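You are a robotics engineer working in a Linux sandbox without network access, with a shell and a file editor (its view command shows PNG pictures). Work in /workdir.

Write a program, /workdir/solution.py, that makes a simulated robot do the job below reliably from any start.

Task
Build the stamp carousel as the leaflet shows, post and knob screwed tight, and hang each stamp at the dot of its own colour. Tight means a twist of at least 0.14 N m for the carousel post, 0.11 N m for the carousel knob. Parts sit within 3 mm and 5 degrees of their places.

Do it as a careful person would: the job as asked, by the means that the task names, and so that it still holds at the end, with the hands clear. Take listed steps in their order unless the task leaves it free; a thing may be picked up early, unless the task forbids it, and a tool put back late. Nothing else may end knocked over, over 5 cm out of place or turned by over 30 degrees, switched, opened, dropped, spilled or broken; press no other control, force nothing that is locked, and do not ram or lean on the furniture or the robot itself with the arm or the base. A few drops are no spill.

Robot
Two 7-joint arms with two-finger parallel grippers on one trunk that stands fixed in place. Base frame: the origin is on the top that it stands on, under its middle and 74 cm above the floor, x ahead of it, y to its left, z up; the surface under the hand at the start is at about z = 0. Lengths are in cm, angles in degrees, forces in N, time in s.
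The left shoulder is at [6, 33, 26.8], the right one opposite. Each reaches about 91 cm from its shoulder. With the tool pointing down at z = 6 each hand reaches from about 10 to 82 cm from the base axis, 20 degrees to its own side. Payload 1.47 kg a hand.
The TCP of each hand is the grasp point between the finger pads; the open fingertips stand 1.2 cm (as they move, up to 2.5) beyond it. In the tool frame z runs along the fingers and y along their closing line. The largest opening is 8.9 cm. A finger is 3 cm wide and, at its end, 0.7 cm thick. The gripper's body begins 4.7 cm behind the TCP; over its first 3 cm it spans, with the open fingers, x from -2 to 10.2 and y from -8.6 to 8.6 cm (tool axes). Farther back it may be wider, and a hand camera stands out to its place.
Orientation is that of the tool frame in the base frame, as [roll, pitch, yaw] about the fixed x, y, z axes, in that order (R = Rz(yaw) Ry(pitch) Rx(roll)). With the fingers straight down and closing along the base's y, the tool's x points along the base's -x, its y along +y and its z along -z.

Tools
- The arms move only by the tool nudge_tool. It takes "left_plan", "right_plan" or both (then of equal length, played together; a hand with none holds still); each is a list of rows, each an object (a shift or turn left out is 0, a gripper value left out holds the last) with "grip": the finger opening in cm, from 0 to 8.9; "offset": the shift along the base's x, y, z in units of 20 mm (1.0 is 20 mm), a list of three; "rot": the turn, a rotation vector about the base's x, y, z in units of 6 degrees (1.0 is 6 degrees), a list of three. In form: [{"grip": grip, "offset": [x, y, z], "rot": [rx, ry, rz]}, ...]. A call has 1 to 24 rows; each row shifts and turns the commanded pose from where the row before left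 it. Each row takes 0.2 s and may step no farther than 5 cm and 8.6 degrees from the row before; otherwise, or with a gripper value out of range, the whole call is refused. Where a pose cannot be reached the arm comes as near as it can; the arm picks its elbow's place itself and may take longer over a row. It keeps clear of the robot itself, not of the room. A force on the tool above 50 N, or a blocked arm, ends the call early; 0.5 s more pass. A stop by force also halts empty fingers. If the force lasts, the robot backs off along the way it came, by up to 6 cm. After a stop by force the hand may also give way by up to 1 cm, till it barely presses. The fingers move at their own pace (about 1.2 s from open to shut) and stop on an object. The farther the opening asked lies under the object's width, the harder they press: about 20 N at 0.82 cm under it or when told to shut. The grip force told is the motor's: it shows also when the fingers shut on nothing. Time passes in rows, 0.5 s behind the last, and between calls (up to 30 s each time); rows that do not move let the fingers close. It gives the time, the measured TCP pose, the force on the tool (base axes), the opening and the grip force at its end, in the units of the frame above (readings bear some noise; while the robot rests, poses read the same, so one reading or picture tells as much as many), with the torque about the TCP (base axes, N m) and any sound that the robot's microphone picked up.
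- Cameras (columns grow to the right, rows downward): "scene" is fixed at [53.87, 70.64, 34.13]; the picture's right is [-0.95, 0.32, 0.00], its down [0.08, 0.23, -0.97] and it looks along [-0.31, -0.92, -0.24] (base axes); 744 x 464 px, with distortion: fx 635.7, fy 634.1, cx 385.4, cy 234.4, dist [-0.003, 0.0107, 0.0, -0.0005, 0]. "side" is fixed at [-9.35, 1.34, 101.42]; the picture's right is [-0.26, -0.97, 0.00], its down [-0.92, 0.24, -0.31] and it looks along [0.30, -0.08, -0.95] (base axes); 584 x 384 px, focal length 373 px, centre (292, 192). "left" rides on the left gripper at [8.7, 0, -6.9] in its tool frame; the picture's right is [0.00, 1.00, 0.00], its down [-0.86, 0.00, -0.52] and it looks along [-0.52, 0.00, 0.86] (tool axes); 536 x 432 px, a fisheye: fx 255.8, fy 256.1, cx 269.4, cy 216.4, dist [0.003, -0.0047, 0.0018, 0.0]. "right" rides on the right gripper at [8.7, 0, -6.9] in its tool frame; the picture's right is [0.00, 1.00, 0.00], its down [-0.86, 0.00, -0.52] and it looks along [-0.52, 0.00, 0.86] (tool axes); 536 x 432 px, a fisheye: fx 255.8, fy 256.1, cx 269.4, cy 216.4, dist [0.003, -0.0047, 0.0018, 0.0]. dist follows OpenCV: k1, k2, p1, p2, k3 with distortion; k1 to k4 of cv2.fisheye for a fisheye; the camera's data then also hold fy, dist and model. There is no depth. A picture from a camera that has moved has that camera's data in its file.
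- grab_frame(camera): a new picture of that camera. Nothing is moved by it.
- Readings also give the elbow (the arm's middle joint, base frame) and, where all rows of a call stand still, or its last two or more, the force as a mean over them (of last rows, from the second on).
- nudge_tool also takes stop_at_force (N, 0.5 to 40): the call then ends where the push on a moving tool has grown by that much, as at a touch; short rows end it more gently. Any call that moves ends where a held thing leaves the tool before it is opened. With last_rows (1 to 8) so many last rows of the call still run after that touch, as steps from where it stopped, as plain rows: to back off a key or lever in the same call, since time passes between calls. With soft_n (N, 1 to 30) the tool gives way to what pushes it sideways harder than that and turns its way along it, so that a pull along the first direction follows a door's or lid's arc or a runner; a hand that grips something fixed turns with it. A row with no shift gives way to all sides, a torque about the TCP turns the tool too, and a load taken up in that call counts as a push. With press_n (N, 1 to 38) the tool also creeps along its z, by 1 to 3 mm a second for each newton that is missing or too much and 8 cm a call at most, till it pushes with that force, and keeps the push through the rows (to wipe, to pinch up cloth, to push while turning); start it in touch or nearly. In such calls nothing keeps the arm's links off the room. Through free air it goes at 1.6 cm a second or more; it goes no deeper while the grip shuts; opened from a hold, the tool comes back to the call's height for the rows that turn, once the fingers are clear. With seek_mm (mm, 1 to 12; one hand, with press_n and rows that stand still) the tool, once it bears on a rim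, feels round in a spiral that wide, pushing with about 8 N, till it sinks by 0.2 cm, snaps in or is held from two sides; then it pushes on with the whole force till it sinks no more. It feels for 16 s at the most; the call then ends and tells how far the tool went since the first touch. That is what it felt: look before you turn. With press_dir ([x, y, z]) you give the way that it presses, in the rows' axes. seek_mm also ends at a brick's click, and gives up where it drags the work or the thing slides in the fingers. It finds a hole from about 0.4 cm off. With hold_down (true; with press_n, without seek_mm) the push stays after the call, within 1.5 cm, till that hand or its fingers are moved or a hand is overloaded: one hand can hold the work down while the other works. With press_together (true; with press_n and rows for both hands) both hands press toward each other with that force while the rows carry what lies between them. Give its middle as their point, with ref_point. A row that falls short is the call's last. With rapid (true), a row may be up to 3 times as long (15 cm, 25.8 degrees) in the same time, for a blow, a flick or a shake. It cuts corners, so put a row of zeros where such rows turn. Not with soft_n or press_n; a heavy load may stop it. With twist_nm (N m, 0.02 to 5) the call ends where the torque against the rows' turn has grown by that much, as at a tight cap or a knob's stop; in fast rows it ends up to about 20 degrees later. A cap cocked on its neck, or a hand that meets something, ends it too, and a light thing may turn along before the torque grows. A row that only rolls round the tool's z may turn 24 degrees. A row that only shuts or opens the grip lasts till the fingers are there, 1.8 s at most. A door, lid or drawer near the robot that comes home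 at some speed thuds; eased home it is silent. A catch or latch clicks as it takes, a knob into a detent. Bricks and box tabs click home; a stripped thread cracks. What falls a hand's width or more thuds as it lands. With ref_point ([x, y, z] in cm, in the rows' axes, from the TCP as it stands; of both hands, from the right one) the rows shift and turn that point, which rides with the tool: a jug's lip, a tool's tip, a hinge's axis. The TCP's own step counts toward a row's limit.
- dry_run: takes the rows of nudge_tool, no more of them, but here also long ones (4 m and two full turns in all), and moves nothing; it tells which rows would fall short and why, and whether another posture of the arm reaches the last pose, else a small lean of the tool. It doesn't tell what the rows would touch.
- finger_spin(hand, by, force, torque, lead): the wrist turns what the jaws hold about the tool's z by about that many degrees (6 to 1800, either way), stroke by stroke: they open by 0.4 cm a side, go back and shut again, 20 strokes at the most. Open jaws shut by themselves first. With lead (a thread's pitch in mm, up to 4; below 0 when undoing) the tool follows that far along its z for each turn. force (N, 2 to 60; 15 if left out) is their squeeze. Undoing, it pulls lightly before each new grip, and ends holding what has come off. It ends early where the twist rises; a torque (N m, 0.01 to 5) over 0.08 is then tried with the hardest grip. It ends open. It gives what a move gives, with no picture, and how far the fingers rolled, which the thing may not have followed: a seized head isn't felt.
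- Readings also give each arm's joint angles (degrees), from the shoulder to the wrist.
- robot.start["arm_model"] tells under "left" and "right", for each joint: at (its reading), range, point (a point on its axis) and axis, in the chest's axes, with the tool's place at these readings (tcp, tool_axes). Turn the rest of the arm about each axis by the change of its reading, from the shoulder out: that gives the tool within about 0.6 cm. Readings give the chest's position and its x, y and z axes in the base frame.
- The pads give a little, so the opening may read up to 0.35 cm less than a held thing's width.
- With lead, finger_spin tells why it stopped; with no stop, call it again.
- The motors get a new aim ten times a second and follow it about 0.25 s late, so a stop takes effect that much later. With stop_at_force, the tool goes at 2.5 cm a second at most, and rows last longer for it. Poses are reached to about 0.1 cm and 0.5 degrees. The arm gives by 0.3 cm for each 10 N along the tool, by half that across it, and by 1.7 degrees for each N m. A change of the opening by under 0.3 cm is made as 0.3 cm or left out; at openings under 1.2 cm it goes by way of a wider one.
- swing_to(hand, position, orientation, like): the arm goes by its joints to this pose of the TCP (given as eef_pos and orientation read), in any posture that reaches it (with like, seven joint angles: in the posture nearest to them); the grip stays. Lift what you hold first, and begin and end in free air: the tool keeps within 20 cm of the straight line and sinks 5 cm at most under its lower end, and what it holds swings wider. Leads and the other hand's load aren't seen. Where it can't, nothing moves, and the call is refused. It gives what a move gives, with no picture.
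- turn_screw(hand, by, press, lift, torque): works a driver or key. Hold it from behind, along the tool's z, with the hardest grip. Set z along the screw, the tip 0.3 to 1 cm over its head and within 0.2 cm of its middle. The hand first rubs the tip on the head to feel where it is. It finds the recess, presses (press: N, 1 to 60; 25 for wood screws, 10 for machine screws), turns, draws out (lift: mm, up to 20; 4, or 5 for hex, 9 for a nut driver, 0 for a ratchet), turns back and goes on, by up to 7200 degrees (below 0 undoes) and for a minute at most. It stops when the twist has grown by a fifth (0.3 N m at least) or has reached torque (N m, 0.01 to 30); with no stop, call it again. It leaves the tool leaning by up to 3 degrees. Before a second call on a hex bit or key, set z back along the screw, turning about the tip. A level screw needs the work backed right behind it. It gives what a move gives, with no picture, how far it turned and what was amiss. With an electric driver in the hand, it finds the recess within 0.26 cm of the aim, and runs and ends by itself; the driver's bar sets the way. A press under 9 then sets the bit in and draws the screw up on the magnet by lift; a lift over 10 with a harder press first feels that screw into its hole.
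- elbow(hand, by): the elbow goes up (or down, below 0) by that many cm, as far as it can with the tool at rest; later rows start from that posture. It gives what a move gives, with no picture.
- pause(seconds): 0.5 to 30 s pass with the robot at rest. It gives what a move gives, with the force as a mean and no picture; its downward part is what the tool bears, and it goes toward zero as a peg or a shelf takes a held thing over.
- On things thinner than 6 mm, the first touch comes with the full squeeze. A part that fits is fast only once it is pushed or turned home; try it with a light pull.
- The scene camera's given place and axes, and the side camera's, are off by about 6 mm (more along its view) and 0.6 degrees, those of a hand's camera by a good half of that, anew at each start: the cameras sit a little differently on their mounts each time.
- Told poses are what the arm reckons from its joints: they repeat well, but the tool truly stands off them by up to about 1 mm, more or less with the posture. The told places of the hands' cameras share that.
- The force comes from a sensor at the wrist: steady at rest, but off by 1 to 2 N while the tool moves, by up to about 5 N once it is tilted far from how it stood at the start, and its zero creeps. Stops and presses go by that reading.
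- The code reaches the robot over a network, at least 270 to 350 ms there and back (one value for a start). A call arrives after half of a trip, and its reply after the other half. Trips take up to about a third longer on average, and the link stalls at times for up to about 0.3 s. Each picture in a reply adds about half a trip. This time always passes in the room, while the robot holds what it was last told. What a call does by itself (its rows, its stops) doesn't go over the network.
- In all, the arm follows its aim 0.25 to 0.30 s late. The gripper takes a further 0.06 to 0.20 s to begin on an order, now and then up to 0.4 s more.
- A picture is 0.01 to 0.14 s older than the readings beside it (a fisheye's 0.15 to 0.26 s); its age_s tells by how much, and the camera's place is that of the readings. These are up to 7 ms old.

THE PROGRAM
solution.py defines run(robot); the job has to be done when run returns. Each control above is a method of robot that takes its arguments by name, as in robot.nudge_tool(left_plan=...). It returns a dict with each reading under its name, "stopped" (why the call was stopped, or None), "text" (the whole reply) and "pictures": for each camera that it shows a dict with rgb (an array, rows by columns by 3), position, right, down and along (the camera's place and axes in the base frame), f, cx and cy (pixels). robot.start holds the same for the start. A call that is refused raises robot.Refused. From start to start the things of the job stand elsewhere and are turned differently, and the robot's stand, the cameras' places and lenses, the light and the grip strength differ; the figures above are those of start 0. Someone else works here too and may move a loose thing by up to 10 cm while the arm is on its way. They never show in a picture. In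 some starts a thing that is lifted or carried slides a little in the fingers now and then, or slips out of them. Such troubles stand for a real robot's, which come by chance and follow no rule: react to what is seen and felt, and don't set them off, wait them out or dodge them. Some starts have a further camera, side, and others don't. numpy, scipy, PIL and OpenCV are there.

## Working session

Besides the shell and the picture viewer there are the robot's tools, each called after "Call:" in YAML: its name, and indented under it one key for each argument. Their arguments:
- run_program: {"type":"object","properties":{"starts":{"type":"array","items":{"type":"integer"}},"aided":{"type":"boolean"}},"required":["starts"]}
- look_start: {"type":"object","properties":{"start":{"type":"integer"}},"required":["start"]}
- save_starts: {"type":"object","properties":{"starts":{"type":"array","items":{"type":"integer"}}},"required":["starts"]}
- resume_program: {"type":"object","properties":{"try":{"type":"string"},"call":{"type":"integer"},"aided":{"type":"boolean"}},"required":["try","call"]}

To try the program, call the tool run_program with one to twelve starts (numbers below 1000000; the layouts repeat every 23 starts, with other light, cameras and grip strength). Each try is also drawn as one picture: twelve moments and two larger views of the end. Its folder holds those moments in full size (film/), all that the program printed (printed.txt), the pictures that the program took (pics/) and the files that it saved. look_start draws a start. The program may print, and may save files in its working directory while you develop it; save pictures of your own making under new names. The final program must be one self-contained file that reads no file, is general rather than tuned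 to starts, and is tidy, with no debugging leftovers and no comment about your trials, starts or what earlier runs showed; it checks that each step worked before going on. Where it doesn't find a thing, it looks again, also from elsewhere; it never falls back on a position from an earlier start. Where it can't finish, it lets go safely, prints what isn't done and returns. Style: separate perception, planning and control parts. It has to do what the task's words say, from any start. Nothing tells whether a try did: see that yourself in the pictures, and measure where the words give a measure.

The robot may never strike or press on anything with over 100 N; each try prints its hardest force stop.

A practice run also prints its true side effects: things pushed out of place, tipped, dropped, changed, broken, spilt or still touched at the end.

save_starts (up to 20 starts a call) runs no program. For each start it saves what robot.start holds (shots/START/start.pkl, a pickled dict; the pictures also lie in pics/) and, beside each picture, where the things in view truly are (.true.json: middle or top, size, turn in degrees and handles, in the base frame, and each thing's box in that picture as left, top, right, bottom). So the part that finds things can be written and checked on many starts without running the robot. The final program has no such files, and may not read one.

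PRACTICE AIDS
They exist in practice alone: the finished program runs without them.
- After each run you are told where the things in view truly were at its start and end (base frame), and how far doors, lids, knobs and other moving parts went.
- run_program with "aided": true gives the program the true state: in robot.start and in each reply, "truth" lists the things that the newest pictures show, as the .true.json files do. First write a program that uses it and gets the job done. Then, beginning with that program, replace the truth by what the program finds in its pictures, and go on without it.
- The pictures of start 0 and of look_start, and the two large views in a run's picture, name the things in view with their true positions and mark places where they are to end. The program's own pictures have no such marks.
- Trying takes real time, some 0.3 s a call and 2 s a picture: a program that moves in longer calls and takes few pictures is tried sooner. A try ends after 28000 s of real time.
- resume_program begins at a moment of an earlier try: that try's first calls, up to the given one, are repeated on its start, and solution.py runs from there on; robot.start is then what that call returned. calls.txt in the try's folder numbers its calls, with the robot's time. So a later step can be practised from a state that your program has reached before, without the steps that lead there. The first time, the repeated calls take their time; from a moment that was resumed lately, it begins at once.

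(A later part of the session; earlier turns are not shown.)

```bash
cd /workdir && cat src/28_find* src/30_bench*
```

```text
def tones(rgb):
    """Colours in the terms of PAINTS."""
    red, green, blue = np.moveaxis(np.log(rgb + 0.03), -1, 0)
    return np.stack([(red + green + blue) / 3, red - green, blue - green], -1)


def likeness(tone, paint):
    """From one where the tone is that of the paint to zero where it is clearly another."""
    middle, leeway = np.array(PAINTS[paint], np.float32)
    excess = (np.abs(tone - middle) - leeway).clip(0) / (0.35 * leeway + (0.0, 0.012, 0.015))
    return np.exp(-(excess ** 2).sum(-1))


class Evidence:
    """What several pictures together say of the space over a patch of the table."""
    CELL = 0.4

    def __init__(self, pictures, low, high):
        self.pictures = pictures
        self.points = grid(*(np.arange(a, b, self.CELL) for a, b in zip(low, high)))
        self._levels, self._layers = {}, {}

    def level(self, index):
        """For each picture the tones at that height, and where it shows them."""
        if index not in self._levels:
            points = self.points + (index + 0.5) * self.CELL * UP
            self._levels[index] = (
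                np.array([tones(picture.colours(points)) for picture in self.pictures]),
                np.array([picture.shows(points) for picture in self.pictures]))
        return self._levels[index]

    def layer(self, paint, index):
        """The share of the pictures that show the paint at each point of that height."""
        if (paint, index) not in self._layers:
            tone, seen = self.level(index)
            self._layers[paint, index] = ((likeness(tone, paint) * seen).sum(0) / seen.sum(0).clip(2)).astype(np.float32)
        return self._layers[paint, index]

    def _mean_over(self, paint, offsets):
        width, depth = self.points.shape[:2]
        total = np.zeros((width, depth), np.float32)
        for i, j, k in np.floor(offsets / self.CELL + (0.5, 0.5, 0)).astype(int):
            if abs(i) < width and abs(j) < depth:
                total[max(-i, 0):width - max(i, 0), max(-j, 0):depth - max(j, 0)] += self.layer(paint, max(k, 0))[
                    max(i, 0):width + min(i, 0), max(j, 0):depth + min(j, 0)]
        return total / len(offsets)

    def matches(self, shape, rest, free):
        """The likeliest poses of a shape that rests in that way, with their scores."""
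        probes = [(paint, rest(points)) for paint, points in shape.probes]
        probes += [("plate" if rest is ON_PLATE else "bare", surround(shape, rest) + floor_of(rest) * UP)]
        period = shape.period if rest.tilt < 1 or rest.tilt > 179 else 360
        reach = max(norm(points[:, :2]).max() for _, points in probes)
        best, yaws = np.full(free.shape, -np.inf), np.zeros(free.shape)
        for yaw in np.arange(0, max(period, 1), np.clip(50 / reach, 5, 20)):
            score = np.mean([np.log(0.08 + self._mean_over(paint, points @ turn(UP, yaw).T))
                             for paint, points in probes], 0)
            yaws[score > best] = yaw
            best = np.maximum(best, score)
        peaks = np.argwhere(free & (best == ndimage.maximum_filter(best, 7)))
        peaks = peaks[np.argsort(-best[tuple(peaks.T)])[:3]]
        return [(np.exp(best[i, j]), Pose.upright(*self.points[i, j, :2], yaw=yaws[i, j]) @ rest) for i, j in peaks]


def floor_of(rest):
    return rest.pos[2] if rest is ON_PLATE else 0.0


@functools.lru_cache(maxsize=None)
def surround(shape, rest):
    """Points on the table just round a resting shape."""
    hulls = [cv2.convexHull(rest(points)[:, :2].astype(np.float32)) for _, points in shape.filling]
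    plan = np.vstack(hulls)[:, 0]
    around = np.random.default_rng(0).uniform(plan.min(0) - 1.5, plan.max(0) + 1.5, (600, 2))
    apart = np.array([min(-cv2.pointPolygonTest(hull, point, True) for hull in hulls) for point in around])
    return np.pad(scattered(around[(apart > 0.5) & (apart < 1.0)], 20), ((0, 0), (0, 1)))


def best_views(thing, pictures, count=5):
    """The pictures that show the thing largest."""
    points = thing.pose(np.vstack([points for _, points in thing.shape.probes]))
    size = [picture.shows(points).mean() / norm(picture.camera.pos - thing.pose.pos) for picture in pictures]
    return [pictures[i] for i in np.argsort(size)[::-1][:count] if size[i] > 0]


def paint_match(thing, pictures, others=()):
    """How well the pictures show the thing's paints where they belong. Dots may bear a sheen."""
    shares = []
    for paint, points in thing.shape.probes:
        points, own = thing.pose(points), [solid for solid in thing.shape.solids if solid.paint in (paint, "sheet")]
        rgb = np.vstack([picture.colours(points)[picture.shows(points, [thing, *others], own)] for picture in pictures])
        sheens = (0.0, 0.15, 0.3) if len(points) == 1 else (0.0,)
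        if len(rgb):
            shares.append(np.max([likeness(tones((rgb - sheen).clip(0)), paint) for sheen in sheens], 0).mean())
    return float(np.exp(np.log(0.08 + np.array(shares)).mean())) if shares else 0.0


def has_vanished(thing, picture, others):
    """Whether the picture shows bare table where the thing should be."""
    points = thing.pose(np.vstack([points for _, points in thing.shape.probes]))
    seen = picture.shows(points, others)
    return (seen.mean() > 0.8 and likeness(tones(picture.colours(points[seen])), "bare").mean() > 0.7
            and paint_match(thing, [picture], others) < 0.35)


def read_label(stamp, pictures, others=()):
    """The stamp with its front on the side that looks less like bare wood."""
    along = np.linspace(-1, 1, 7) * (stamp.shape.length / 2 - 0.6)
    lead = stamp.label
    for side, picture in itertools.product((1, -1), pictures):
        face = stamp.pose([(side * 0.98, y, z) for y in along for z in (0.55, 0.72, 0.9)])
        ray, seen = picture.camera.pos - face.mean(0), picture.shows(face, [stamp, *others])
        pixels = picture.focal[0] * side * (ray @ stamp.pose.rot[:, 0]) / (ray @ ray)
        if pixels > 1.5 and seen.mean() > 0.5:
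            _, red, blue = tones(picture.colours(face[seen])).mean(0)
            lead += side * np.clip(0.27 - (red - blue), -0.1, 0.1) * min(pixels - 1.5, 4.0)
    return replace(stamp, pose=stamp.pose @ Pose.upright(0, 0, yaw=0 if lead >= 0 else 180), label=abs(lead))


def fit_on_table(thing, pictures, reach, others=()):
    """Fit a resting thing, which can only slide and turn. Returns it with a score up to about one."""
    turns = thing.shape.period or not thing.stands
    span, frame = (reach, reach, 0, 0, 0, 16 if turns else 0), Pose.upright(*thing.middle[:2])
    best = fit(thing, pictures, span, frame, others)
    if isinstance(thing.shape, Stamp) and thing.stands and best.support < 0.6:
        turned = [best.at(best.pose @ Pose.upright(0, 0, yaw=yaw)) for yaw in (-60, -30, 30, 60, 90)]
        best = max([best] + [fit(stamp, pictures, span, frame, others) for stamp in turned], key=lambda t: t.support)
    return best, best.support * paint_match(best, pictures, others)


def fit_on_post(disc, pictures, others):
    """Fit a mounted disc, which spins and rocks; its dots tell which fork is which."""
    def spun(thing, angle):
        return thing.at(thing.pose @ Pose.upright(0, 0, yaw=angle))

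    def likelihood(thing):
        return paint_match(thing, pictures, others) * (1.2 if abs(wrap(thing.pose.yaw - disc.pose.yaw)) < 20 else 1.0)

    best = fit(disc, pictures, (0.15, 0.15, 0.12, 2.5, 2.5, 10), others=others)
    if best.support < 0.55:
        rough = [fit(spun(disc, angle), pictures, (0.7, 0.7, 0, 0, 0, 10), others=others)
                 for angle in np.arange(0, disc.shape.bearings[1], 15)]
        again = fit(max(rough, key=lambda thing: thing.support), pictures, (0.15, 0.15, 0.12, 2.5, 2.5, 3), others=others)
        best = again if again.support > best.support + 0.05 else best
    return max((spun(best, angle) for angle in disc.shape.bearings), key=likelihood) if pictures else best


def fit_in_hand(load, picture):
    """Fit a held thing, given in the tool's frame; the pads let it slide and swing between them."""
    thing, closing = load.at(picture.tool @ load.pose), picture.tool.rot[:, 1]
    axis = unit(thing.pose.axis - (thing.pose.axis @ closing) * closing)
    frame = Pose(picture.tool((0, 0, PAD_DEPTH)), np.column_stack([np.cross(closing, axis), closing, axis]))
    fits = [fit(thing, [picture], (0.3 * k, 0.06, 0.4 * k, 0.5, 3 * k, 12 if load.shape.period else 0), frame)
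            for k in (1, 3)]
    best = fits[fits[1].support > fits[0].support + 0.04]
    return best.at(picture.tool.inverse() @ best.pose)


def find(shape, evidence, known, rests):
    """The best match for the shape where no known thing is, and its score; None and 0 if none."""
    barrels = barrels_of(known)
    matches = sorted((match for rest in rests for match in evidence.matches(
        shape, rest, barrel_distance(evidence.points + (floor_of(rest) + 0.7) * UP, barrels) > 0.1)),
        key=lambda match: -match[0])
    found = [(None, 0.0)]
    for score, pose in matches[:4]:
        if score > 0.25 and score > 0.7 * matches[0][0]:
            thing = Thing(shape, pose)
            found.append(fit_on_table(thing, best_views(thing, evidence.pictures), 0.9, known))
    return max(found, key=lambda pair: pair[1])


class Clutter:
    """Whatever else stands on the table: the space through which no picture shows bare table."""
    LEVELS = range(1, 36, 2)

    def __init__(self, evidence, known, room):
        ground = evidence.points + 0.6 * UP
        solid = (barrel_distance(ground, barrels_of(known)) > 1.6) & (room.distance(ground) > 1.5)
        layers = []
        for index in self.LEVELS:
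            tone, seen = evidence.level(index)
            bare = ((likeness(tone, "bare") > 0.5) & seen).sum(0)
            solid = ndimage.binary_opening(solid & (seen.sum(0) > 1) & (bare <= 0.15 * seen.sum(0)), np.ones((2, 2)))
            layers.append(ndimage.maximum_filter(solid, 2)[::2, ::2])
        self.cell, self.corner = 2 * evidence.CELL, ground[0, 0]
        free = ~np.stack(layers, -1)
        self.field = ndimage.distance_transform_edt(free) * self.cell - 0.6 if not free.all() else free * 100.0

    def distance(self, points):
        cells = (points - self.corner) / self.cell
        inside = cells.clip(0, np.array(self.field.shape) - 1)
        return np.hypot(ndimage.map_coordinates(self.field, np.moveaxis(inside, -1, 0), order=1).clip(0),
                        norm(cells - inside) * self.cell)


def barrels_of(things):
    """The enclosing cylinders of things, in the base frame."""
    return np.vstack([np.zeros((0, 7))] + [
        np.column_stack([thing.pose(b[:, :3]), thing.pose(b[:, 3:6]), b[:, 6]])
        for thing in things for b in [thing.shape.barrels]])


def barrel_distance(points, barrels):
    """Distance from each point to the nearest of the cylinders."""
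    if not len(barrels):
        return np.full(points.shape[:-1], np.inf)
    middle, along = (barrels[:, :3] + barrels[:, 3:6]) / 2, barrels[:, 3:6] - barrels[:, :3]
    height = points @ unit(along).T - (middle * unit(along)).sum(1)
    squared = (points ** 2).sum(-1)[..., None] - 2 * points @ middle.T + (middle ** 2).sum(1) - height ** 2
    out, over = np.sqrt(squared.clip(0)) - barrels[:, 6], np.abs(height) - norm(along) / 2
    return (np.hypot(out.clip(0), over.clip(0)) + np.maximum(out, over).clip(None, 0)).min(-1)
class Bench:
    """What is known of the table: the room, the parts of the kit, and whatever else stands there."""
    SEEN = 0.33

    def __init__(self, room):
        self.room, self.clutter, self.calibrated = room, None, False
        self.things, self.mounted = {}, set()

    def others(self, *shapes):
        return [thing for shape, thing in self.things.items() if shape not in shapes]

    def loose(self):
        return [shape for shape in self.things if shape.handle and shape not in self.mounted]

    def forget(self, shape):
        self.things.pop(shape, None)
        self.mounted.discard(shape)

    def seat(self, shape):
        """Where a part belongs on the carousel as that now stands."""
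        if shape in DISC_OF:
            return self.things[DISC_OF[shape]].pose @ DISC_OF[shape].place_of(shape)
        yaw = self.things[LARGE_DISC].pose.yaw if shape is SMALL_DISC else 0.0
        return Pose.upright(*self.things[FOOT].pose.pos[:2], SEAT[shape], yaw)

    def put(self, thing, mounted=False):
        """Note where a thing is; what rides on it goes along."""
        shape = thing.shape
        if shape in self.things and (shape is FOOT or shape in self.mounted):
            motion = thing.pose @ self.things[shape].pose.inverse()
            riders = self.mounted if shape is FOOT else [s for s in self.mounted if DISC_OF.get(s) is shape]
            self.things.update({s: self.things[s].at(motion @ self.things[s].pose) for s in riders})
        self.things[shape] = thing
        self.mounted |= {shape} if mounted else set()

    def note_wall(self, pictures):
        wall = find_wall(pictures)
        self.room = replace(self.room, walls=(wall,)) if wall else self.room

    def refit(self, shape, pictures):
        """Look for a resting thing where it was last seen, and tell whether it is there."""
        others, views = self.others(shape), best_views(self.things[shape], pictures)
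        thing, score = fit_on_table(self.things[shape], views, 0.7, others) if views else (None, 0.0)
        if score > self.SEEN:
            self.put(read_label(thing, pictures, others) if shape in DISC_OF else thing)
        return score > self.SEEN

    def gone(self, picture):
        """The loose parts that the picture shows to have left their places."""
        return [shape for shape in self.loose() if norm(self.things[shape].middle - picture.camera.pos) < 40
                and has_vanished(self.things[shape], picture, self.others(shape))]

    def refit_carousel(self, pictures, disc=None):
        """Follow the carousel by the given disc, else by its highest one or its foot, and tell whether it is seen."""
        disc = disc or next((disc for disc in (SMALL_DISC, LARGE_DISC) if disc in self.mounted), None)
        if not disc:
            return self.refit(FOOT, pictures)
        level = self.things[disc].at(Pose.upright(*self.seat(disc).pos, self.things[disc].pose.yaw))
        thing = fit_on_post(level, best_views(level, pictures), self.others(disc))
        if thing.support > 0.4:
            self._put_disc(thing)
        return thing.support > 0.4

    def _put_disc(self, thing):
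        self.put(self.things[FOOT].at(Pose.upright(*thing.middle[:2])))
        self.put(thing)

    def refit_mounted(self, shape, pictures):
        """Measure a mounted part that isn't a disc, and tell whether it is seen near its seat."""
        span = (0.6, 0.5, 0.3, 3, 3, 14) if shape in DISC_OF else (0.2, 0.2, 0.8, 0, 0, 0)
        thing, others = self.things[shape].at(self.seat(shape)), self.others(shape)
        thing = fit(thing, pictures, span, thing.pose @ Pose(shape.handle.height * UP), others)
        seen = thing.support * paint_match(thing, pictures, others) > self.SEEN * 0.7
        if seen:
            self.put(thing)
        return seen

    def error(self, shape):
        """How far a mounted part is from its place, as a distance and an angle. Heights are seen less well."""
        seat, thing = self.seat(shape), self.things[shape]
        askew = norm(rotvec(thing.pose.rot @ seat.rot.T)) if shape.period else thing.pose.tilt
        return norm((thing.middle - thing.at(seat).middle) * (1, 1, 0.4)), askew

    def take_stock(self, pictures, held=None):
        """Check every resting thing against the pictures of a survey, and seek those that are not there."""
        mount, wall = pictures[0].mount, self.room.walls[0].point[1]
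        corners = (-8, wall - 4), (60, wall + 92)
        if not self.calibrated:
            foot, _ = find(FOOT, Evidence(pictures, *corners), [], FOOT.stands)
            if not foot:
                return
            calibrate(mount, [foot], pictures, (4, 3, 2, 1.5, 1))
            self.note_wall(pictures)
            self.room = replace(self.room, leaflet=find_leaflet(pictures, self.room.walls[0]) or self.room.leaflet)
        evidence = Evidence(pictures, *corners)
        if self.mounted and not self.refit_carousel(pictures):
            self._seek_carousel(evidence)
        missing = [shape for shape in KIT if shape is not held and shape not in self.mounted
                   and not (shape is FOOT and self.mounted) and not (shape in self.things and self.refit(shape, pictures))]
        for shape in missing:
            self.forget(shape)
        for shape in missing:
            self._seek(shape, evidence)
        if not self.calibrated:
            for thing in calibrate(mount, [thing for thing in self.others() if thing.stands], pictures, (1.5, 1, 0.8)):
                self.put(thing)
            self.calibrated = True
        self.clutter = Clutter(evidence, self.others(), self.room)

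    def _seek_carousel(self, evidence):
        shape = LARGE_DISC if LARGE_DISC in self.mounted else FOOT
        thing, score = find(shape, evidence, [], [Pose(SEAT.get(shape, 0.0) * UP)])
        if score > self.SEEN * 0.7:
            self.put(thing) if shape is FOOT else self._put_disc(thing)

    def _seek(self, shape, evidence):
        known = self.others(shape)
        thing, score = find(shape, evidence, known, shape.stands)
        if score < 0.55 and shape.falls:
            thing, score = max((thing, score), find(shape, evidence, known, shape.falls), key=lambda pair: pair[1])
        if score > self.SEEN:
            self.put(read_label(thing, evidence.pictures, known) if shape in DISC_OF else thing)
```

```bash
cd /workdir && cat src/50_kin* src/52_world* src/24_fit*
```

```text
# =============================================================================
# Planning
# =============================================================================

class Chain:
    """Kinematics of one arm; every method works on many postures at once."""
    MOST_LEAN = 84.0

    def __init__(self, model, chest):
        points, axes = np.array(model["point"], float), unit(model["axis"])
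        tcp, tool = np.array(model["tcp"], float), np.array(model["tool_axes"], float)
        for i, reading in enumerate(model["at"]):
            back = turn(axes[i], -reading)
            points[i + 1:] = (points[i + 1:] - points[i]) @ back.T + points[i]
            axes[i + 1:] = axes[i + 1:] @ back.T
            tcp, tool = back @ (tcp - points[i]) + points[i], tool @ back.T
        self.points, self.axes, self.tcp = points + chest, axes, tcp + chest
        self.tool = Rotation.from_matrix(tool.T).as_matrix()
        self.low, self.high = np.array(model["range"], float).T
        self.low[1], self.high[1] = -self.MOST_LEAN, self.MOST_LEAN
        self.shoulder = self.points[0]
        self._skew = np.array([np.cross(np.eye(3), axis) for axis in axes])
        mirror = np.array([1, np.sign(self.shoulder[1]), 1])
        parts = [(link, beads(self.shoulder + mirror * a, self.shoulder + mirror * b, radius))
                 for link, a, b, radius in LINK_CAPSULES]
        self.sphere_link = np.concatenate([[link] * len(s) for link, s in parts])
        self.spheres = np.vstack([s for _, s in parts])

    def _links(self, q):
        q = np.radians(np.atleast_2d(q))
        rot, pos = np.empty((len(q), 8, 3, 3)), np.zeros((len(q), 8, 3))
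        rot[:, 0] = np.eye(3)
        for i, k in enumerate(self._skew):
            a = q[:, i, None, None]
            rot[:, i + 1] = rot[:, i] @ (np.eye(3) + np.sin(a) * k + (1 - np.cos(a)) * (k @ k))
            pos[:, i + 1] = pos[:, i] + (rot[:, i] - rot[:, i + 1]) @ self.points[i]
        return rot, pos

    def pose(self, q):
        rot, pos = self._links(q)
        return Pose(rot[0, 7] @ self.tcp + pos[0, 7], rot[0, 7] @ self.tool)

    def bodies(self, q, tool_spheres):
        """Centres of the links' spheres and of the tool's spheres."""
        rot, pos = self._links(q)
        link = self.sphere_link
        arm = np.einsum("nkij,kj->nki", rot[:, link], self.spheres[:, :3]) + pos[:, link]
        local = tool_spheres[:, :3] @ self.tool.T + self.tcp
        return arm, local @ rot[:, 7].transpose(0, 2, 1) + pos[:, 7, None]

    def solve(self, q, pos, rot, rounds=24):
        """Postures near q that put the tool at (pos, rot), and which of them truly do."""
        q, lever = np.array(np.atleast_2d(q), float), 20.0
        for left in range(rounds, -1, -1):
            link_rot, link_pos = self._links(q)
            tcp = link_rot[:, 7] @ self.tcp + link_pos[:, 7]
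            off = rot @ (link_rot[:, 7] @ self.tool).transpose(0, 2, 1)
            twist = Rotation.from_matrix(off).as_rotvec()
            error = np.hstack([pos - tcp, lever * twist])
            if left == 0 or norm(error).max() < 0.01:
                break
            axes = np.einsum("nkij,kj->nki", link_rot[:, :7], self.axes)
            pivots = np.einsum("nkij,kj->nki", link_rot[:, :7], self.points) + link_pos[:, :7]
            jac = np.concatenate([np.cross(axes, tcp[:, None] - pivots), lever * axes], 2)
            gram = jac.transpose(0, 2, 1) @ jac + 0.5 * np.eye(6)
            step = (jac @ np.linalg.solve(gram, error[..., None]))[..., 0]
            step *= np.minimum(1, 0.6 / np.abs(step).max(1, keepdims=True).clip(1e-9))
            q = wrap(q + np.degrees(step))
        return q, norm(error) < 0.05

    def slack(self, q):
        """Degrees between each posture and the nearest end of a joint's range."""
        return np.minimum(q - self.low, self.high - q).min(-1)

    def seeds(self, target, count, rng):
        """Varied elbow-up postures that face the target."""
        sign = self.axes[0, 2]
        bearing = azimuth(target - self.shoulder)
        swivel = rng.uniform(-110, 110, count)
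        flipped = np.arange(count) % 2 == 1
        return wrap(np.column_stack([
            sign * bearing + swivel, rng.uniform(-45, 45, count), -swivel,
            rng.uniform(70, 160, count), np.where(flipped, 180, 0) + rng.uniform(-50, 50, count),
            np.where(flipped, -1, 1) * rng.uniform(15, 80, count), rng.uniform(-180, 180, count)]))
class Obstacles:
    """Distances from points to the room, to the rest of the robot and to what stands on the table."""
    TALLEST, UNSEEN = 21.0, 19.0

    def __init__(self, bench, robot, ignoring=()):
        self.room, self.clutter = bench.room, bench.clutter
        self.barrels = barrels_of(bench.others(*ignoring))
        self.spheres = robot

    def to_room(self, points):
        return self.room.distance(points)

    def to_robot(self, points):
        return sphere_distance(points, self.spheres)

    def to_things(self, points):
        """Before the table has been surveyed, all space near it counts as taken."""
        if not self.clutter:
            return points[..., 2] - self.UNSEEN
        distance = points[..., 2] - self.TALLEST
        low = distance < 9.0
        distance[low] = np.minimum(barrel_distance(points[low], self.barrels), self.clutter.distance(points[low]) - 0.5)
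        return distance


def sphere_distance(points, spheres):
    """Distance from each point to the nearest of the spheres."""
    squared = (points ** 2).sum(-1)[..., None] - 2 * points @ spheres[:, :3].T + (spheres[:, :3] ** 2).sum(1)
    return (np.sqrt(squared.clip(0)) - spheres[:, 3]).min(-1)


class Planner:
    """Finds postures and ways for one arm among given obstacles.

    All clearances are counted beyond the margins below, so zero is just acceptable. The margins
    are eased by a share for a move that was already planned once and may now be a little different.
    """
    ROOM_MARGIN = 1.5
    ROBOT_MARGIN = 0.8
    THING_MARGIN = 0.3
    JOINT_MARGIN = 7.0

    def __init__(self, chain, obstacles, tool_spheres, rng, ease=0.0):
        self.chain, self.obstacles, self.tool, self.rng = chain, obstacles, tool_spheres, rng
        self.strictness = 1.0 - ease

    def _outer_clearance(self, centres, radii):
        return (np.minimum.reduce([self.obstacles.to_things(centres) - self.THING_MARGIN * self.strictness,
                                   self.obstacles.to_room(centres) - self.ROOM_MARGIN * self.strictness,
                                   self.obstacles.to_robot(centres) - self.ROBOT_MARGIN * self.strictness])
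                - radii).min(-1)

    def _over_table(self, centres):
        """The fingers may come right down to the table; the rest of the hand keeps off it."""
        radii = self.tool[:, 3]
        return (centres[..., 2] - radii + np.where(radii < 0.6, 1.5, -0.5)).min(-1)

    def tool_clearance(self, poses):
        """Clearance of the hand alone on straight moves through the poses, which needs no posture."""
        centres = np.array([pose(self.tool[:, :3]) for pose, _ in walk(poses)])
        column = self.chain.spheres[self.chain.sphere_link == 0]
        own = (sphere_distance(centres, column) - self.tool[:, 3]).min() - self.ROBOT_MARGIN
        return min(own, self._outer_clearance(centres, self.tool[:, 3]).min(), self._over_table(centres).min())

    def clearance(self, q):
        """Clearance of whole postures."""
        link, radii = self.chain.sphere_link, self.chain.spheres[:, 3]
        arm, tool = self.chain.bodies(q, self.tool)
        moving = link >= 2
        result = np.minimum.reduce([
            self._outer_clearance(arm[:, moving], radii[moving]), (arm[..., 2] - radii)[:, moving].min(1) - 1.0,
            self._outer_clearance(tool, self.tool[:, 3]), (tool[..., 2] - self.tool[:, 3]).min(1) + 0.3])
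        for near, far, far_radii in ((link <= 4, tool, self.tool[:, 3]),
                                     (link <= 2, arm[:, link >= 5], radii[link >= 5])):
            a = arm[:, near]
            squared = ((a ** 2).sum(-1)[:, :, None] + (far ** 2).sum(-1)[:, None]
                       - 2 * a @ far.transpose(0, 2, 1))
            apart = np.sqrt(squared.clip(0)) - radii[near, None] - far_radii
            result = np.minimum(result, apart.min((1, 2)) - self.ROBOT_MARGIN)
        return result

    def postures(self, poses, now, count=48):
        """Postures for poses[0] from which the tool can go straight on through the other poses.

        Returns (cost, posture) pairs, the best first.
        """
        q = np.vstack([now, self.chain.seeds(poses[0].pos, count, self.rng)])
        first, good = self.chain.solve(q, poses[0].pos, poses[0].rot)
        least_slack = self.JOINT_MARGIN * self.strictness
        first = first[good & (self.chain.slack(first) > least_slack)]
        q, room, slack = first, np.full(len(first), 5.0), self.chain.slack(first)
        strain = np.zeros(len(first))
        for pose, length in walk(poses):
            if not len(q):
                return []
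            before = q
            q, good = self.chain.solve(q, pose.pos, pose.rot, rounds=6)
            room = np.minimum(room, self.clearance(q))
            slack = np.minimum(slack, self.chain.slack(q))
            strain = np.maximum(strain, np.abs(q - before).max(1) / max(length, 1.0))
            good &= (room > 0) & (slack > least_slack) & (strain * self.strictness < 9.0)
            first, q, room, slack, strain = (a[good] for a in (first, q, room, slack, strain))
        if not len(q):
            return []
        elbow = self.chain.bodies(first, self.tool)[0][:, self.chain.sphere_link >= 2]
        radii = self.chain.spheres[self.chain.sphere_link >= 2, 3]
        elbow_room = (np.minimum(self.obstacles.to_room(elbow), self.obstacles.to_robot(elbow)) - radii).min(1)
        cost = (joint_distance(first, now) / 150 + (6 - elbow_room).clip(0) / 2 + (25 - slack).clip(0) / 12
                + (2 - room).clip(0) / 2 + strain / 6 + (np.abs(first[:, 1]) - 55).clip(0) / 20
                + (np.abs(first[:, 4]) - 80).clip(0) / 60)
        return [(cost[i], first[i]) for i in np.argsort(cost)]

    def choices(self, options, now, enough=4):
        """Turn options (cost, poses, tag) into choices (cost, posture, tag), the best first."""
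        weighed, found = [], []
        for cost, poses, tag in options:
            room = self.tool_clearance(poses)
            if room > 0:
                turning = norm(rotvec(poses[0].rot @ self.chain.pose(now).rot.T))
                weighed.append((cost + max(1.5 - room, 0) + turning / 500, cost, poses, tag))
        for _, cost, poses, tag in sorted(weighed, key=lambda option: option[0]):
            found += [(cost + effort, posture, tag) for effort, posture in self.postures(poses, now)[:2]]
            if len(found) >= 2 * enough:
                break
        return sorted(found, key=lambda choice: choice[0])

    def _leg_is_clear(self, a, b, least):
        """Whether a swing keeps its distance; near its ends it needs no more than they have."""
        count = int(joint_distance(a, b) / 2.0) + 3
        q = np.linspace(a, b, count)
        clear = self.clearance(q)
        travelled = np.linspace(0, joint_distance(a, b), count)
        wanted = np.minimum.reduce([np.full(count, least), clear[0] - 0.2 + travelled / 12,
                                    clear[-1] - 0.2 + travelled[::-1] / 12])
        return bool((clear >= wanted).all())

    def _raised(self, q, by):
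        pose = self.chain.pose(q)
        higher, good = self.chain.solve(q, pose.pos + by * UP, pose.rot)
        fits = good[0] and self.chain.slack(higher[0]) > 2 and self.clearance(higher)[0] > 0.5
        return higher[0] if fits else q

    def way(self, start, goal, least=2.0):
        """Postures to swing through from start to goal, or None."""
        for rise in (0, 6, 12, 20):
            route = [start, self._raised(start, rise), self._raised(goal, rise), goal]
            if all(self._leg_is_clear(a, b, least) for a, b in zip(route, route[1:])):
                return self._shortened(route, least)
        trees = [[[start]], [[goal]]]
        low = np.maximum(self.chain.low + 5, np.minimum(start, goal) - 50)
        high = np.minimum(self.chain.high - 5, np.maximum(start, goal) + 50)
        samples = self.rng.uniform(low, high, (600, 7))
        for sample in samples[self.clearance(samples) > least + 1][:250]:
            joined = []
            for tree in trees:
                branch = min(tree, key=lambda branch: joint_distance(branch[-1], sample))
                reach = min(1.0, 70.0 / joint_distance(branch[-1], sample))
                for q in (sample, branch[-1] + reach / 2 * (sample - branch[-1])):
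                    if self.clearance(q)[0] > least and self._leg_is_clear(branch[-1], q, least):
                        tree.append(branch + [q])
                        joined += [tree[-1]] if q is sample else []
                        break
            if len(joined) == 2:
                return self._shortened(joined[0] + joined[1][-2::-1], least)
        return None

    def _shortened(self, route, least):
        result, i = [], 0
        while i < len(route) - 1:
            i = next(j for j in range(len(route) - 1, i, -1)
                     if j == i + 1 or self._leg_is_clear(route[i], route[j], least))
            result += self._legs(result[-1] if result else route[0], route[i])
        return result

    def _legs(self, a, b):
        """Cut a swing into legs on which the tool stays near the straight line."""
        path = np.array([self.chain.pose(q).pos for q in np.linspace(a, b, 9)])
        bow = norm(path - np.linspace(path[0], path[-1], 9)).max()
        sag = min(path[0, 2], path[-1, 2]) - path[:, 2].min()
        if bow < 13 and sag < 3:
            return [b]
        return self._legs(a, (a + b) / 2) + self._legs((a + b) / 2, b)


def joint_distance(a, b):
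    return norm((a - b) * np.array([1.0, 1.0, 0.8, 0.9, 0.6, 0.6, 0.3]))


def pose_distance(a, b):
    """Length of a straight move, with six degrees counted as one centimetre."""
    return max(norm(a.pos - b.pos), norm(rotvec(a.rot @ b.rot.T)) / 6)


def walk(poses, spacing=2.5):
    """Closely spaced poses along straight moves, each with the length of its step."""
    yield poses[0], 0.0
    for a, b in zip(poses, poses[1:]):
        count = max(1, int(np.ceil(pose_distance(a, b) / spacing)))
        for i in range(1, count + 1):
            yield a.toward(b, i / count), pose_distance(a, b) / count
@dataclass(frozen=True)
class Thing:
    """A shape at a pose.

    support is the share of its outline that pictures bore out, and label is the weight of what
    has been seen of a stamp's label facing the way that the pose says.
    """
    shape: Shape
    pose: Pose
    support: float = 0.0
    label: float = 0.0

    def at(self, pose):
        return replace(self, pose=pose)

    @property
    def middle(self):
        return self.pose(self.shape.height / 2 * UP)

    @property
    def stands(self):
        return self.pose.tilt < 20


class Trace:
    """The outline of a thing as one picture should show it, and the edges that lie near it."""
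    FAINT = 0.035

    def __init__(self, thing, picture, others, reach):
        eye = picture.camera.pos
        points, normals = thing.shape.outline(thing.pose.inverse()(eye))
        points, normals = thing.pose(points), normals @ thing.pose.rot.T
        seen = picture.shows(points + 0.06 * normals, [thing]) & picture.shows(points, others)
        self.picture, self.points, normals = picture, points[seen], normals[seen]
        self.pixels = picture.project(self.points)
        along = unit(picture.project(self.points + 0.02 * unit(np.cross(normals, eye - self.points))) - self.pixels)
        self.normals = along[:, ::-1] * (1, -1)
        self.reach = int(np.ceil(reach)) + 1
        steps = np.arange(-self.reach - 1, self.reach + 2)[:, None, None]
        strip = picture.sample(self.pixels[:, None, None] + steps * self.normals[:, None, None]
                               + np.array([-1.2, 0, 1.2])[:, None] * along[:, None, None])
        line = strip.mean(2)
        self.slope = norm(line[:, 2:] - line[:, :-2]) / 2
        askew = norm(strip[:, 1:-1, 2] - strip[:, 1:-1, 0]) / 2.4
        contrast = (self.slope - 0.6 * askew).clip(0) / (line[:, 1:-1].mean(2) + 0.25)
        self.strength = contrast ** 2 / (contrast ** 2 + self.FAINT ** 2)

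    def shifts(self, moved, camera=None):
        """How far the outline would move across itself, in pixels."""
        return ((self.picture.project(moved, camera) - self.pixels) * self.normals).sum(-1)

    def edges(self, doubt):
        """For each point the offset of its likeliest edge, and how much that edge counts."""
        before, here, after = self.slope[:, :-2], self.slope[:, 1:-1], self.slope[:, 2:]
        offsets = (np.arange(1 - self.reach, self.reach)
                   + (0.5 * (before - after) / np.minimum(before - 2 * here + after, -1e-6)).clip(-0.5, 0.5))
        weight = ((here >= before) & (here >= after)) * self.strength[:, 1:-1] * np.exp(-0.5 * (offsets / doubt) ** 2)
        best = (weight * np.sqrt(here)).argmax(1)[:, None]
        return tuple(np.take_along_axis(a, best, 1)[:, 0] for a in (offsets, weight))


def displaced(frame, step):
    """The motion given by a shift and a turn (six numbers) in the frame's own axes."""
    return frame @ Pose(step[:3], Rotation.from_rotvec(step[3:], degrees=True).as_matrix()) @ frame.inverse()


def sensitivity(traces, frame):
    """Pixels of outline shift for each of the six ways of displacing a thing."""
    steps = 0.01 * np.eye(6)
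    return np.vstack([np.column_stack([trace.shifts(displaced(frame, step)(trace.points)) / 0.01 for step in steps])
                      for trace in traces])


def best_vote(traces, jacobian, span, rng):
    """The displacement within the span that lays most of the outline on edges."""
    count = {1: 100, 2: 900, 3: 2500}.get(np.count_nonzero(span), 4000)
    steps = rng.uniform(-1, 1, (count, 6)) * span
    steps[0] = 0
    reach = traces[0].reach
    strength = np.vstack([trace.strength * np.sqrt(trace.slope / ndimage.maximum_filter1d(trace.slope + 1e-6, 5, 1))
                          for trace in traces])
    strength = ndimage.gaussian_filter1d(strength, 0.3 + reach / 14, 1) - 0.5 * ndimage.uniform_filter1d(strength, 9, 1)
    some = rng.permutation(len(strength))[:500]
    offsets = np.round(steps @ jacobian[some].T).astype(int).clip(-reach, reach) + reach
    return steps[strength[some, offsets].mean(1).argmax()]


def fit(thing, pictures, span, frame=None, others=()):
    """Move a thing till its outline lies on the pictures' edges.

    span tells how far it may be off along and about the three axes of the frame,
    which is the thing's own unless another is given.
    """
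    rng, span = np.random.default_rng(0), np.array(span, float)
    frame, total = frame or thing.pose, np.zeros(6)
    reach = 2.0
    for share, doubt in ((0, 0), (1, 0), (0.3, 0), (0, 1.5), (0, 1.0), (0, 0.8), (0, 0.8)):
        traces = [Trace(thing, picture, others, max(reach * share, 3)) for picture in pictures]
        if sum(len(trace.points) for trace in traces) < 12:
            return replace(thing, support=0.0)
        jacobian = sensitivity(traces, frame)
        if doubt:
            offsets, weight = (np.concatenate(column) for column in zip(*(trace.edges(doubt) for trace in traces)))
            prior = np.diag(4 / (span + 1e-6) ** 2)
            step = np.linalg.solve(jacobian.T * weight @ jacobian + prior,
                                   jacobian.T @ (weight * offsets) - prior @ total)
        elif share:
            step = best_vote(traces, jacobian, span * share, rng)
        else:
            reach = min(40.0, np.percentile(norm(jacobian * span), 90))
            continue
        motion = displaced(frame, step)
        thing, frame, total = thing.at(motion @ thing.pose), motion @ frame, total + step
    return replace(thing, support=float(weight.mean()))
```

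```bash
cd /workdir && cat src/08_solids* src/20_camera* src/22_room* src/26_calib*
```

```text
# =============================================================================
# Shapes
# =============================================================================

EDGE_SPACING = 0.25


class Solid:
    """A piece of a part that can be drawn in outline and can hide what lies behind it."""
    low = high = np.zeros(3)
    paint = None

    def contains(self, points):
        return np.zeros(points.shape[:-1], bool)

    def hides(self, points, eye):
        ray = eye - points + 1e-9
        a, b = (self.low - points) / ray, (self.high - points) / ray
        enter, leave = np.minimum(a, b).max(1).clip(0), np.maximum(a, b).min(1).clip(None, 1)
        hit = enter < leave
        if hit.any():
            t = enter[hit, None] + (leave - enter)[hit, None] * np.linspace(0.03, 0.97, 14)
            hit[hit] = self.contains(points[hit, None] + t[..., None] * ray[hit, None]).any(1)
        return hit


def spaced(a, b, spacing=EDGE_SPACING):
    count = max(1, round(norm(b - a) / spacing))
    return a + (np.arange(count)[:, None] + 0.5) / count * (b - a)


def across(points, tangents, outward, eye):
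    """Outward directions that are square to an edge and to the line of sight."""
    normals = unit(np.cross(tangents, eye - points))
    return normals * np.sign((normals * outward).sum(-1, keepdims=True))


class Lathe(Solid):
    """A turned piece round the z axis, given by (radius, height) corners from the bottom up."""

    def __init__(self, paint, *corners):
        self.paint = paint
        self.profile = np.array([(0, corners[0][1]), *corners, (0, corners[-1][1])], float)
        step = np.diff(self.profile, axis=0)
        self.normals = unit(step[:, ::-1] * (1, -1))
        radius = self.profile[:, 0].max()
        self.low = np.array([-radius, -radius, corners[0][1]])
        self.high = np.array([radius, radius, corners[-1][1]])

    def contains(self, points):
        r, z = self.profile.T
        return norm(points[..., :2]) < np.interp(points[..., 2], z + 1e-6 * np.arange(len(z)), r)

    def outline(self, eye):
        away, bearing = max(norm(eye[:2]), 1e-6), azimuth(eye)
        found = []
        for a, b, (nr, nz) in zip(self.profile, self.profile[1:], self.normals):
            cosine = (nr * a[0] + nz * (a[1] - eye[2])) / (nr * away + 1e-9)
            if abs(cosine) < 1:
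                for angle in np.degrees(np.arccos(cosine)) * np.array([-1, 1]):
                    out, rz = heading(bearing + angle), spaced(a, b, 1.4 * EDGE_SPACING)
                    found.append((rz[:, :1] * out + rz[:, 1:] * UP, np.tile(nr * out + nz * UP, (len(rz), 1))))
        for (r, z), below, above in zip(self.profile[1:], self.normals, self.normals[1:]):
            if below[0] * above[1] > below[1] * above[0]:
                out = heading(np.arange(0, 360, min(30, np.degrees(EDGE_SPACING / r))))
                points = r * out + z * UP
                faces = [n[0] * out + n[1] * UP for n in (below, above)]
                facing = [(face * (eye - points)).sum(1, keepdims=True) for face in faces]
                rim = (facing[0] * facing[1] < 0)[:, 0]
                normals = unit(faces[0] * abs(facing[1]) + faces[1] * abs(facing[0]))
                found.append((points[rim], normals[rim]))
        return tuple(np.vstack(column) for column in zip(*found))


class Prism(Solid):
    """An upright piece whose plan is a polygon, with its corners given anticlockwise."""
    GRAIN = 0.05

    def __init__(self, paint, corners, bottom, top):
        self.paint = paint
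        self.corners = np.column_stack([corners, np.zeros(len(corners))])
        self.low, self.high = self.corners.min(0) + bottom * UP, self.corners.max(0) + top * UP
        cells = np.round((self.corners - self.low)[:, :2] / self.GRAIN).astype(np.int32)
        self._plan = cv2.fillPoly(np.zeros(cells.max(0)[::-1] + 2, np.uint8), [cells], 1) > 0
        following = np.roll(self.corners, -1, 0)
        self._ways = unit(following - self.corners)
        edges = [spaced(a, b) for a, b in zip(self.corners, following)]
        self._points = np.vstack(edges)
        self._tangents = np.repeat(self._ways, [len(edge) for edge in edges], 0)

    def contains(self, points):
        cells = np.round((points - self.low)[..., :2] / self.GRAIN).astype(int)
        return self._plan[cells[..., 1], cells[..., 0]]

    def outline(self, eye):
        outward = np.cross(self._tangents, UP)
        front = (outward * (eye - self._points)).sum(1) > 0
        found = [(self._points[~front] + self.high[2] * UP, self._tangents[~front], outward[~front] + UP),
                 (self._points[front] + self.low[2] * UP, self._tangents[front], outward[front] - UP)]
        if self.high[2] - self.low[2] > 2 * EDGE_SPACING:
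            found.append((self._points[front] + self.high[2] * UP, self._tangents[front], outward[front] - UP))
            sides = np.cross(self._ways, UP)
            for corner, before, after in zip(self.corners, np.roll(sides, 1, 0), sides):
                if (before @ (eye - corner)) * (after @ (eye - corner)) < 0:
                    points = spaced(corner + self.low[2] * UP, corner + self.high[2] * UP)
                    found.append((points, points * 0 + UP, points * 0 + before + after))
        points, tangents, outward = (np.vstack(column) for column in zip(*found))
        return points, across(points, tangents, outward, eye)


class Circles(Solid):
    """Level circles on an upper face: dots and the mouths of holes."""

    def __init__(self, centres, radius):
        out = heading(np.arange(0, 360, min(30, np.degrees(EDGE_SPACING / radius))))
        self._points = np.vstack([np.add(centre, radius * out) for centre in centres]) + 0.02 * UP
        self._outward = np.tile(out, (len(centres), 1))

    def outline(self, eye):
        return self._points, across(self._points, np.cross(UP, self._outward), self._outward, eye)


def rectangle(length, width):
    return np.array([(-1, -1), (1, -1), (1, 1), (-1, 1)]) * (length / 2, width / 2)
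# =============================================================================
# Perception
# =============================================================================

class Mount:
    """How a hand camera truly sits, counted from the place that the robot tells for it."""

    def __init__(self):
        self.error = Pose(np.zeros(3))


class Picture:
    """One picture of a hand camera, with colours scaled so that the bare table reads one."""
    FIELD = 61.0

    def __init__(self, data, tool, gap, mount, body):
        axes = np.column_stack([data["right"], data["down"], data["along"]])
        self.told = Pose(np.array(data["position"], float), Rotation.from_matrix(axes).as_matrix())
        self.tool, self.gap, self.mount, self.load = tool, gap, mount, []
        self.focal = np.array([data["f"], data.get("fy", data["f"])], float)
        self.centre = np.array([data["cx"], data["cy"]], float)
        self.distortion = np.r_[np.array(data.get("dist", np.zeros(4)), float)[::-1], 1.0]
        self.rgb = cv2.GaussianBlur(np.asarray(data["rgb"], np.float32), (0, 0), 0.7)
        self.size = np.array(self.rgb.shape[1::-1])
        self.depth = self._robot_depth(body)
        self.rgb /= self._table_colour()

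    @property
    def camera(self):
        return self.told @ self.mount.error

    def _robot_depth(self, body):
        """For each pixel, how far one sees before the robot's body is in the way."""
        depth = np.full(self.size[::-1], 1e3, np.float32)
        eye, ring = self.camera.pos, heading(np.arange(0, 360, 30))
        for *centre, radius in body[np.argsort(-norm(body[:, :3] - eye))]:
            ray = centre - eye
            if norm(ray) > radius + 1 and angle_between(ray, self.camera.axis) < 100:
                facing = Rotation.align_vectors([ray], [UP])[0].as_matrix()
                rim = centre + ring @ facing.T * radius / np.sqrt(1 - (radius / norm(ray)) ** 2)
                cv2.fillPoly(depth, [np.round(self.project(rim)).astype(np.int32)], float(norm(ray) - radius / 2))
        return depth

    def _table_colour(self):
        """The commonest light colour where the picture may show the table."""
        spots = grid(np.arange(0, 52, 1.0), np.arange(-90, 40, 1.0)).reshape(-1, 3)
        spots = spots[np.argsort(norm(spots - self.camera.pos))]
        colours = self.colours(spots[self.shows(spots)][:2500])
        if len(colours) < 50:
            colours = self.rgb[::8, ::8].reshape(-1, 3)
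        light = colours.sum(1)
        return np.median(colours[light >= np.percentile(light, 40)], 0).clip(8)

    def project(self, points, camera=None):
        local = (camera or self.camera).inverse()(points)
        aside = norm(local[..., :2]) + 1e-9
        angle = np.arctan2(aside, local[..., 2])
        stretch = angle * np.polyval(self.distortion, angle ** 2) / aside
        return local[..., :2] * stretch[..., None] * self.focal + self.centre

    def covers(self, pixels, border=3):
        inside = ((pixels > border) & (pixels < self.size - 1 - border)).all(-1)
        return inside & (norm((pixels - self.centre) / self.focal) < np.radians(self.FIELD))

    def sample(self, pixels, layer=None):
        layer = self.rgb if layer is None else layer
        flat = pixels.reshape(-1, 2).astype(np.float32)
        rows = np.resize(flat, (len(flat) // 1024 + 1, 1024, 2))
        values = cv2.remap(layer, rows, None, cv2.INTER_LINEAR, borderMode=cv2.BORDER_REPLICATE)
        return values.reshape(-1, *layer.shape[2:])[:len(flat)].reshape(*pixels.shape[:-1], *layer.shape[2:])

    def colours(self, points):
        return self.sample(self.project(points))

    def shows(self, points, things=(), through=()):
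        """Which points are in the picture and behind neither the robot, its load nor the things.

        The solids named in through hide nothing.
        """
        eye, pixels = self.camera.pos, self.project(points)
        seen = self.covers(pixels)
        column, row = pixels[seen].astype(int).T
        seen[seen] = norm(points[seen] - eye) < self.depth[row, column]
        for solids, pose in [(hand_solids(self.gap), self.tool @ HAND_PLAN)] + [
                (thing.shape.solids, thing.pose) for thing in [*self.load, *things]]:
            local = pose.inverse()
            for solid in solids:
                if solid not in through:
                    seen[seen] = ~solid.hides(local(points[seen]), local(eye))
        return seen
@dataclass(frozen=True)
class Line:
    """A straight line on the table: a point on it, and the azimuth of its free side."""
    point: np.ndarray
    facing: float

    def distance(self, points):
        return (points - self.point) @ heading(self.facing)


@dataclass(frozen=True)
class Room:
    """The wall on the right and the leaflet, which leans back from its lower edge to the rear wall."""
    walls: tuple
    leaflet: Line = Line(np.array([47.0, 0.0, 0.0]), 180.0)
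    SLOPE = np.radians(60.0)
    DEPTH = 15.0

    @staticmethod
    def around(body):
        """The tightest room that the robot could stand in as it does."""
        walls = []
        for facing in (80.0, 100.0):
            reach = (body[:, :3] @ heading(facing) - body[:, 3]).min() - 2.5
            walls.append(Line(reach * heading(facing), facing))
        return Room(tuple(walls))

    def distance(self, points):
        ahead, z = self.leaflet.distance(points), points[..., 2]
        return np.minimum.reduce([ahead * np.sin(self.SLOPE) + z * np.cos(self.SLOPE), ahead + self.DEPTH,
                                  HEADROOM - z, *(wall.distance(points) for wall in self.walls)])


def find_wall(pictures):
    """The nearest long straight edge on the right of the table, or None."""
    cell, depth, frame = 0.25, 60.0, Pose.upright(25.0, -38.0, yaw=-90.0)
    sideways = np.arange(-27, 27, 0.75)
    points = frame(grid(np.arange(-6, depth + 6, cell), sideways))
    total, count = np.zeros(points.shape[:2]), np.zeros(points.shape[:2])
    for picture in pictures:
        pixels = picture.project(points)
        step = 1.5 * unit(picture.project(points + (0, 0.1, 0)) - pixels)
        near, far = picture.sample(pixels + step), picture.sample(pixels - step)
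        contrast = norm(near - far) / (norm(near + far) / 2 + 0.4)
        seen = picture.shows(points)
        total += seen * ndimage.maximum_filter1d(seen * contrast ** 2 / (contrast ** 2 + 0.06 ** 2), 3, 0)
        count += seen
    offsets, angles = np.arange(0, depth, cell), np.arange(-12, 12.1, 0.5)
    rows = np.round((6 + offsets[:, None, None] + np.tan(np.radians(angles))[:, None] * sideways) / cell)
    cells = rows.astype(int).clip(0, len(points) - 1), np.arange(len(sideways))
    score = total[cells].sum(-1) / count[cells].sum(-1).clip(0.4 * len(sideways))
    score -= ndimage.minimum_filter1d(score, int(5 / cell), 0)
    best = score.max(1)
    peaks = (best == ndimage.maximum_filter1d(best, int(4 / cell))) & (best > max(0.3, 0.6 * best.max()))
    if not peaks.any():
        return None
    first = peaks.argmax()
    return Line(frame((offsets[first], 0, 0)), 90.0 - angles[score[first].argmax()])


def find_leaflet(pictures, wall):
    """The leaflet's lower edge: where its print looks the same from every place. None if nowhere."""
    sideways, upward, _ = np.moveaxis(grid(np.arange(-18, 18, 0.5), np.arange(3, 22, 0.5)), -1, 0)[..., None]
    best, best_agreement = None, 0.6
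    for ahead in np.arange(18, 42, 0.5):
        point, seen = wall.point + 36 * heading(wall.facing) + ahead * heading(wall.facing - 90), None
        for facing in wall.facing + 90 + np.array([0, -2, 2, -4, 4]):
            slope = UP * np.sin(Room.SLOPE) - heading(facing) * np.cos(Room.SLOPE)
            points = point + sideways * heading(facing + 90) + upward * slope
            seen = np.array([picture.shows(points) for picture in pictures]) if seen is None else seen
            grey = np.array([picture.sample(picture.project(points)).mean(-1) for picture in pictures])
            detail = ndimage.gaussian_filter(grey, (0, 0.8, 0.8)) - ndimage.gaussian_filter(grey, (0, 3, 3))
            detail = detail.clip(-0.1, 0.1) * seen
            power = (detail ** 2).sum(0)
            agreement = (detail.sum(0) ** 2 - power).sum() / (((seen.sum(0) - 1) * power).sum() + 1.0)
            if agreement > best_agreement:
                best, best_agreement = Line(point, facing), agreement
    return best
def calibrate(mount, things, pictures, doubts):
    """Adjust the camera's mount together with the places of upright things; returns the things."""
    count, nudges = len(things), [displaced(Pose(np.zeros(3)), step) for step in 0.01 * np.eye(6)]
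    for doubt in doubts:
        normal = np.diag(np.r_[np.full(6, 10.0), np.full(3 * count, 0.1)])
        pull = np.zeros(len(normal))
        pull[:6] = -10.0 * np.r_[mount.error.pos, rotvec(mount.error.rot)]
        for k, thing in enumerate(things):
            columns = np.r_[0:6, 6 + 3 * k:9 + 3 * k]
            for picture in pictures:
                trace = Trace(thing, picture, things[:k] + things[k + 1:], 2 * doubt + 1)
                if len(trace.points) > 8:
                    offsets, weight = trace.edges(doubt)
                    jacobian = np.column_stack(
                        [trace.shifts(trace.points, picture.camera @ nudge) / 0.01 for nudge in nudges]
                        + [sensitivity([trace], thing.pose)[:, (0, 1, 5)]])
                    normal[np.ix_(columns, columns)] += jacobian.T * weight @ jacobian
                    pull[columns] += jacobian.T @ (weight * offsets)
        step = np.linalg.solve(normal, pull)
        mount.error = mount.error @ displaced(Pose(np.zeros(3)), step[:6])
        things = [replace(thing, pose=thing.pose @ Pose.upright(x, y, yaw=yaw))
                  for thing, (x, y, yaw) in zip(things, step[6:].reshape(-1, 3))]
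    return things
```

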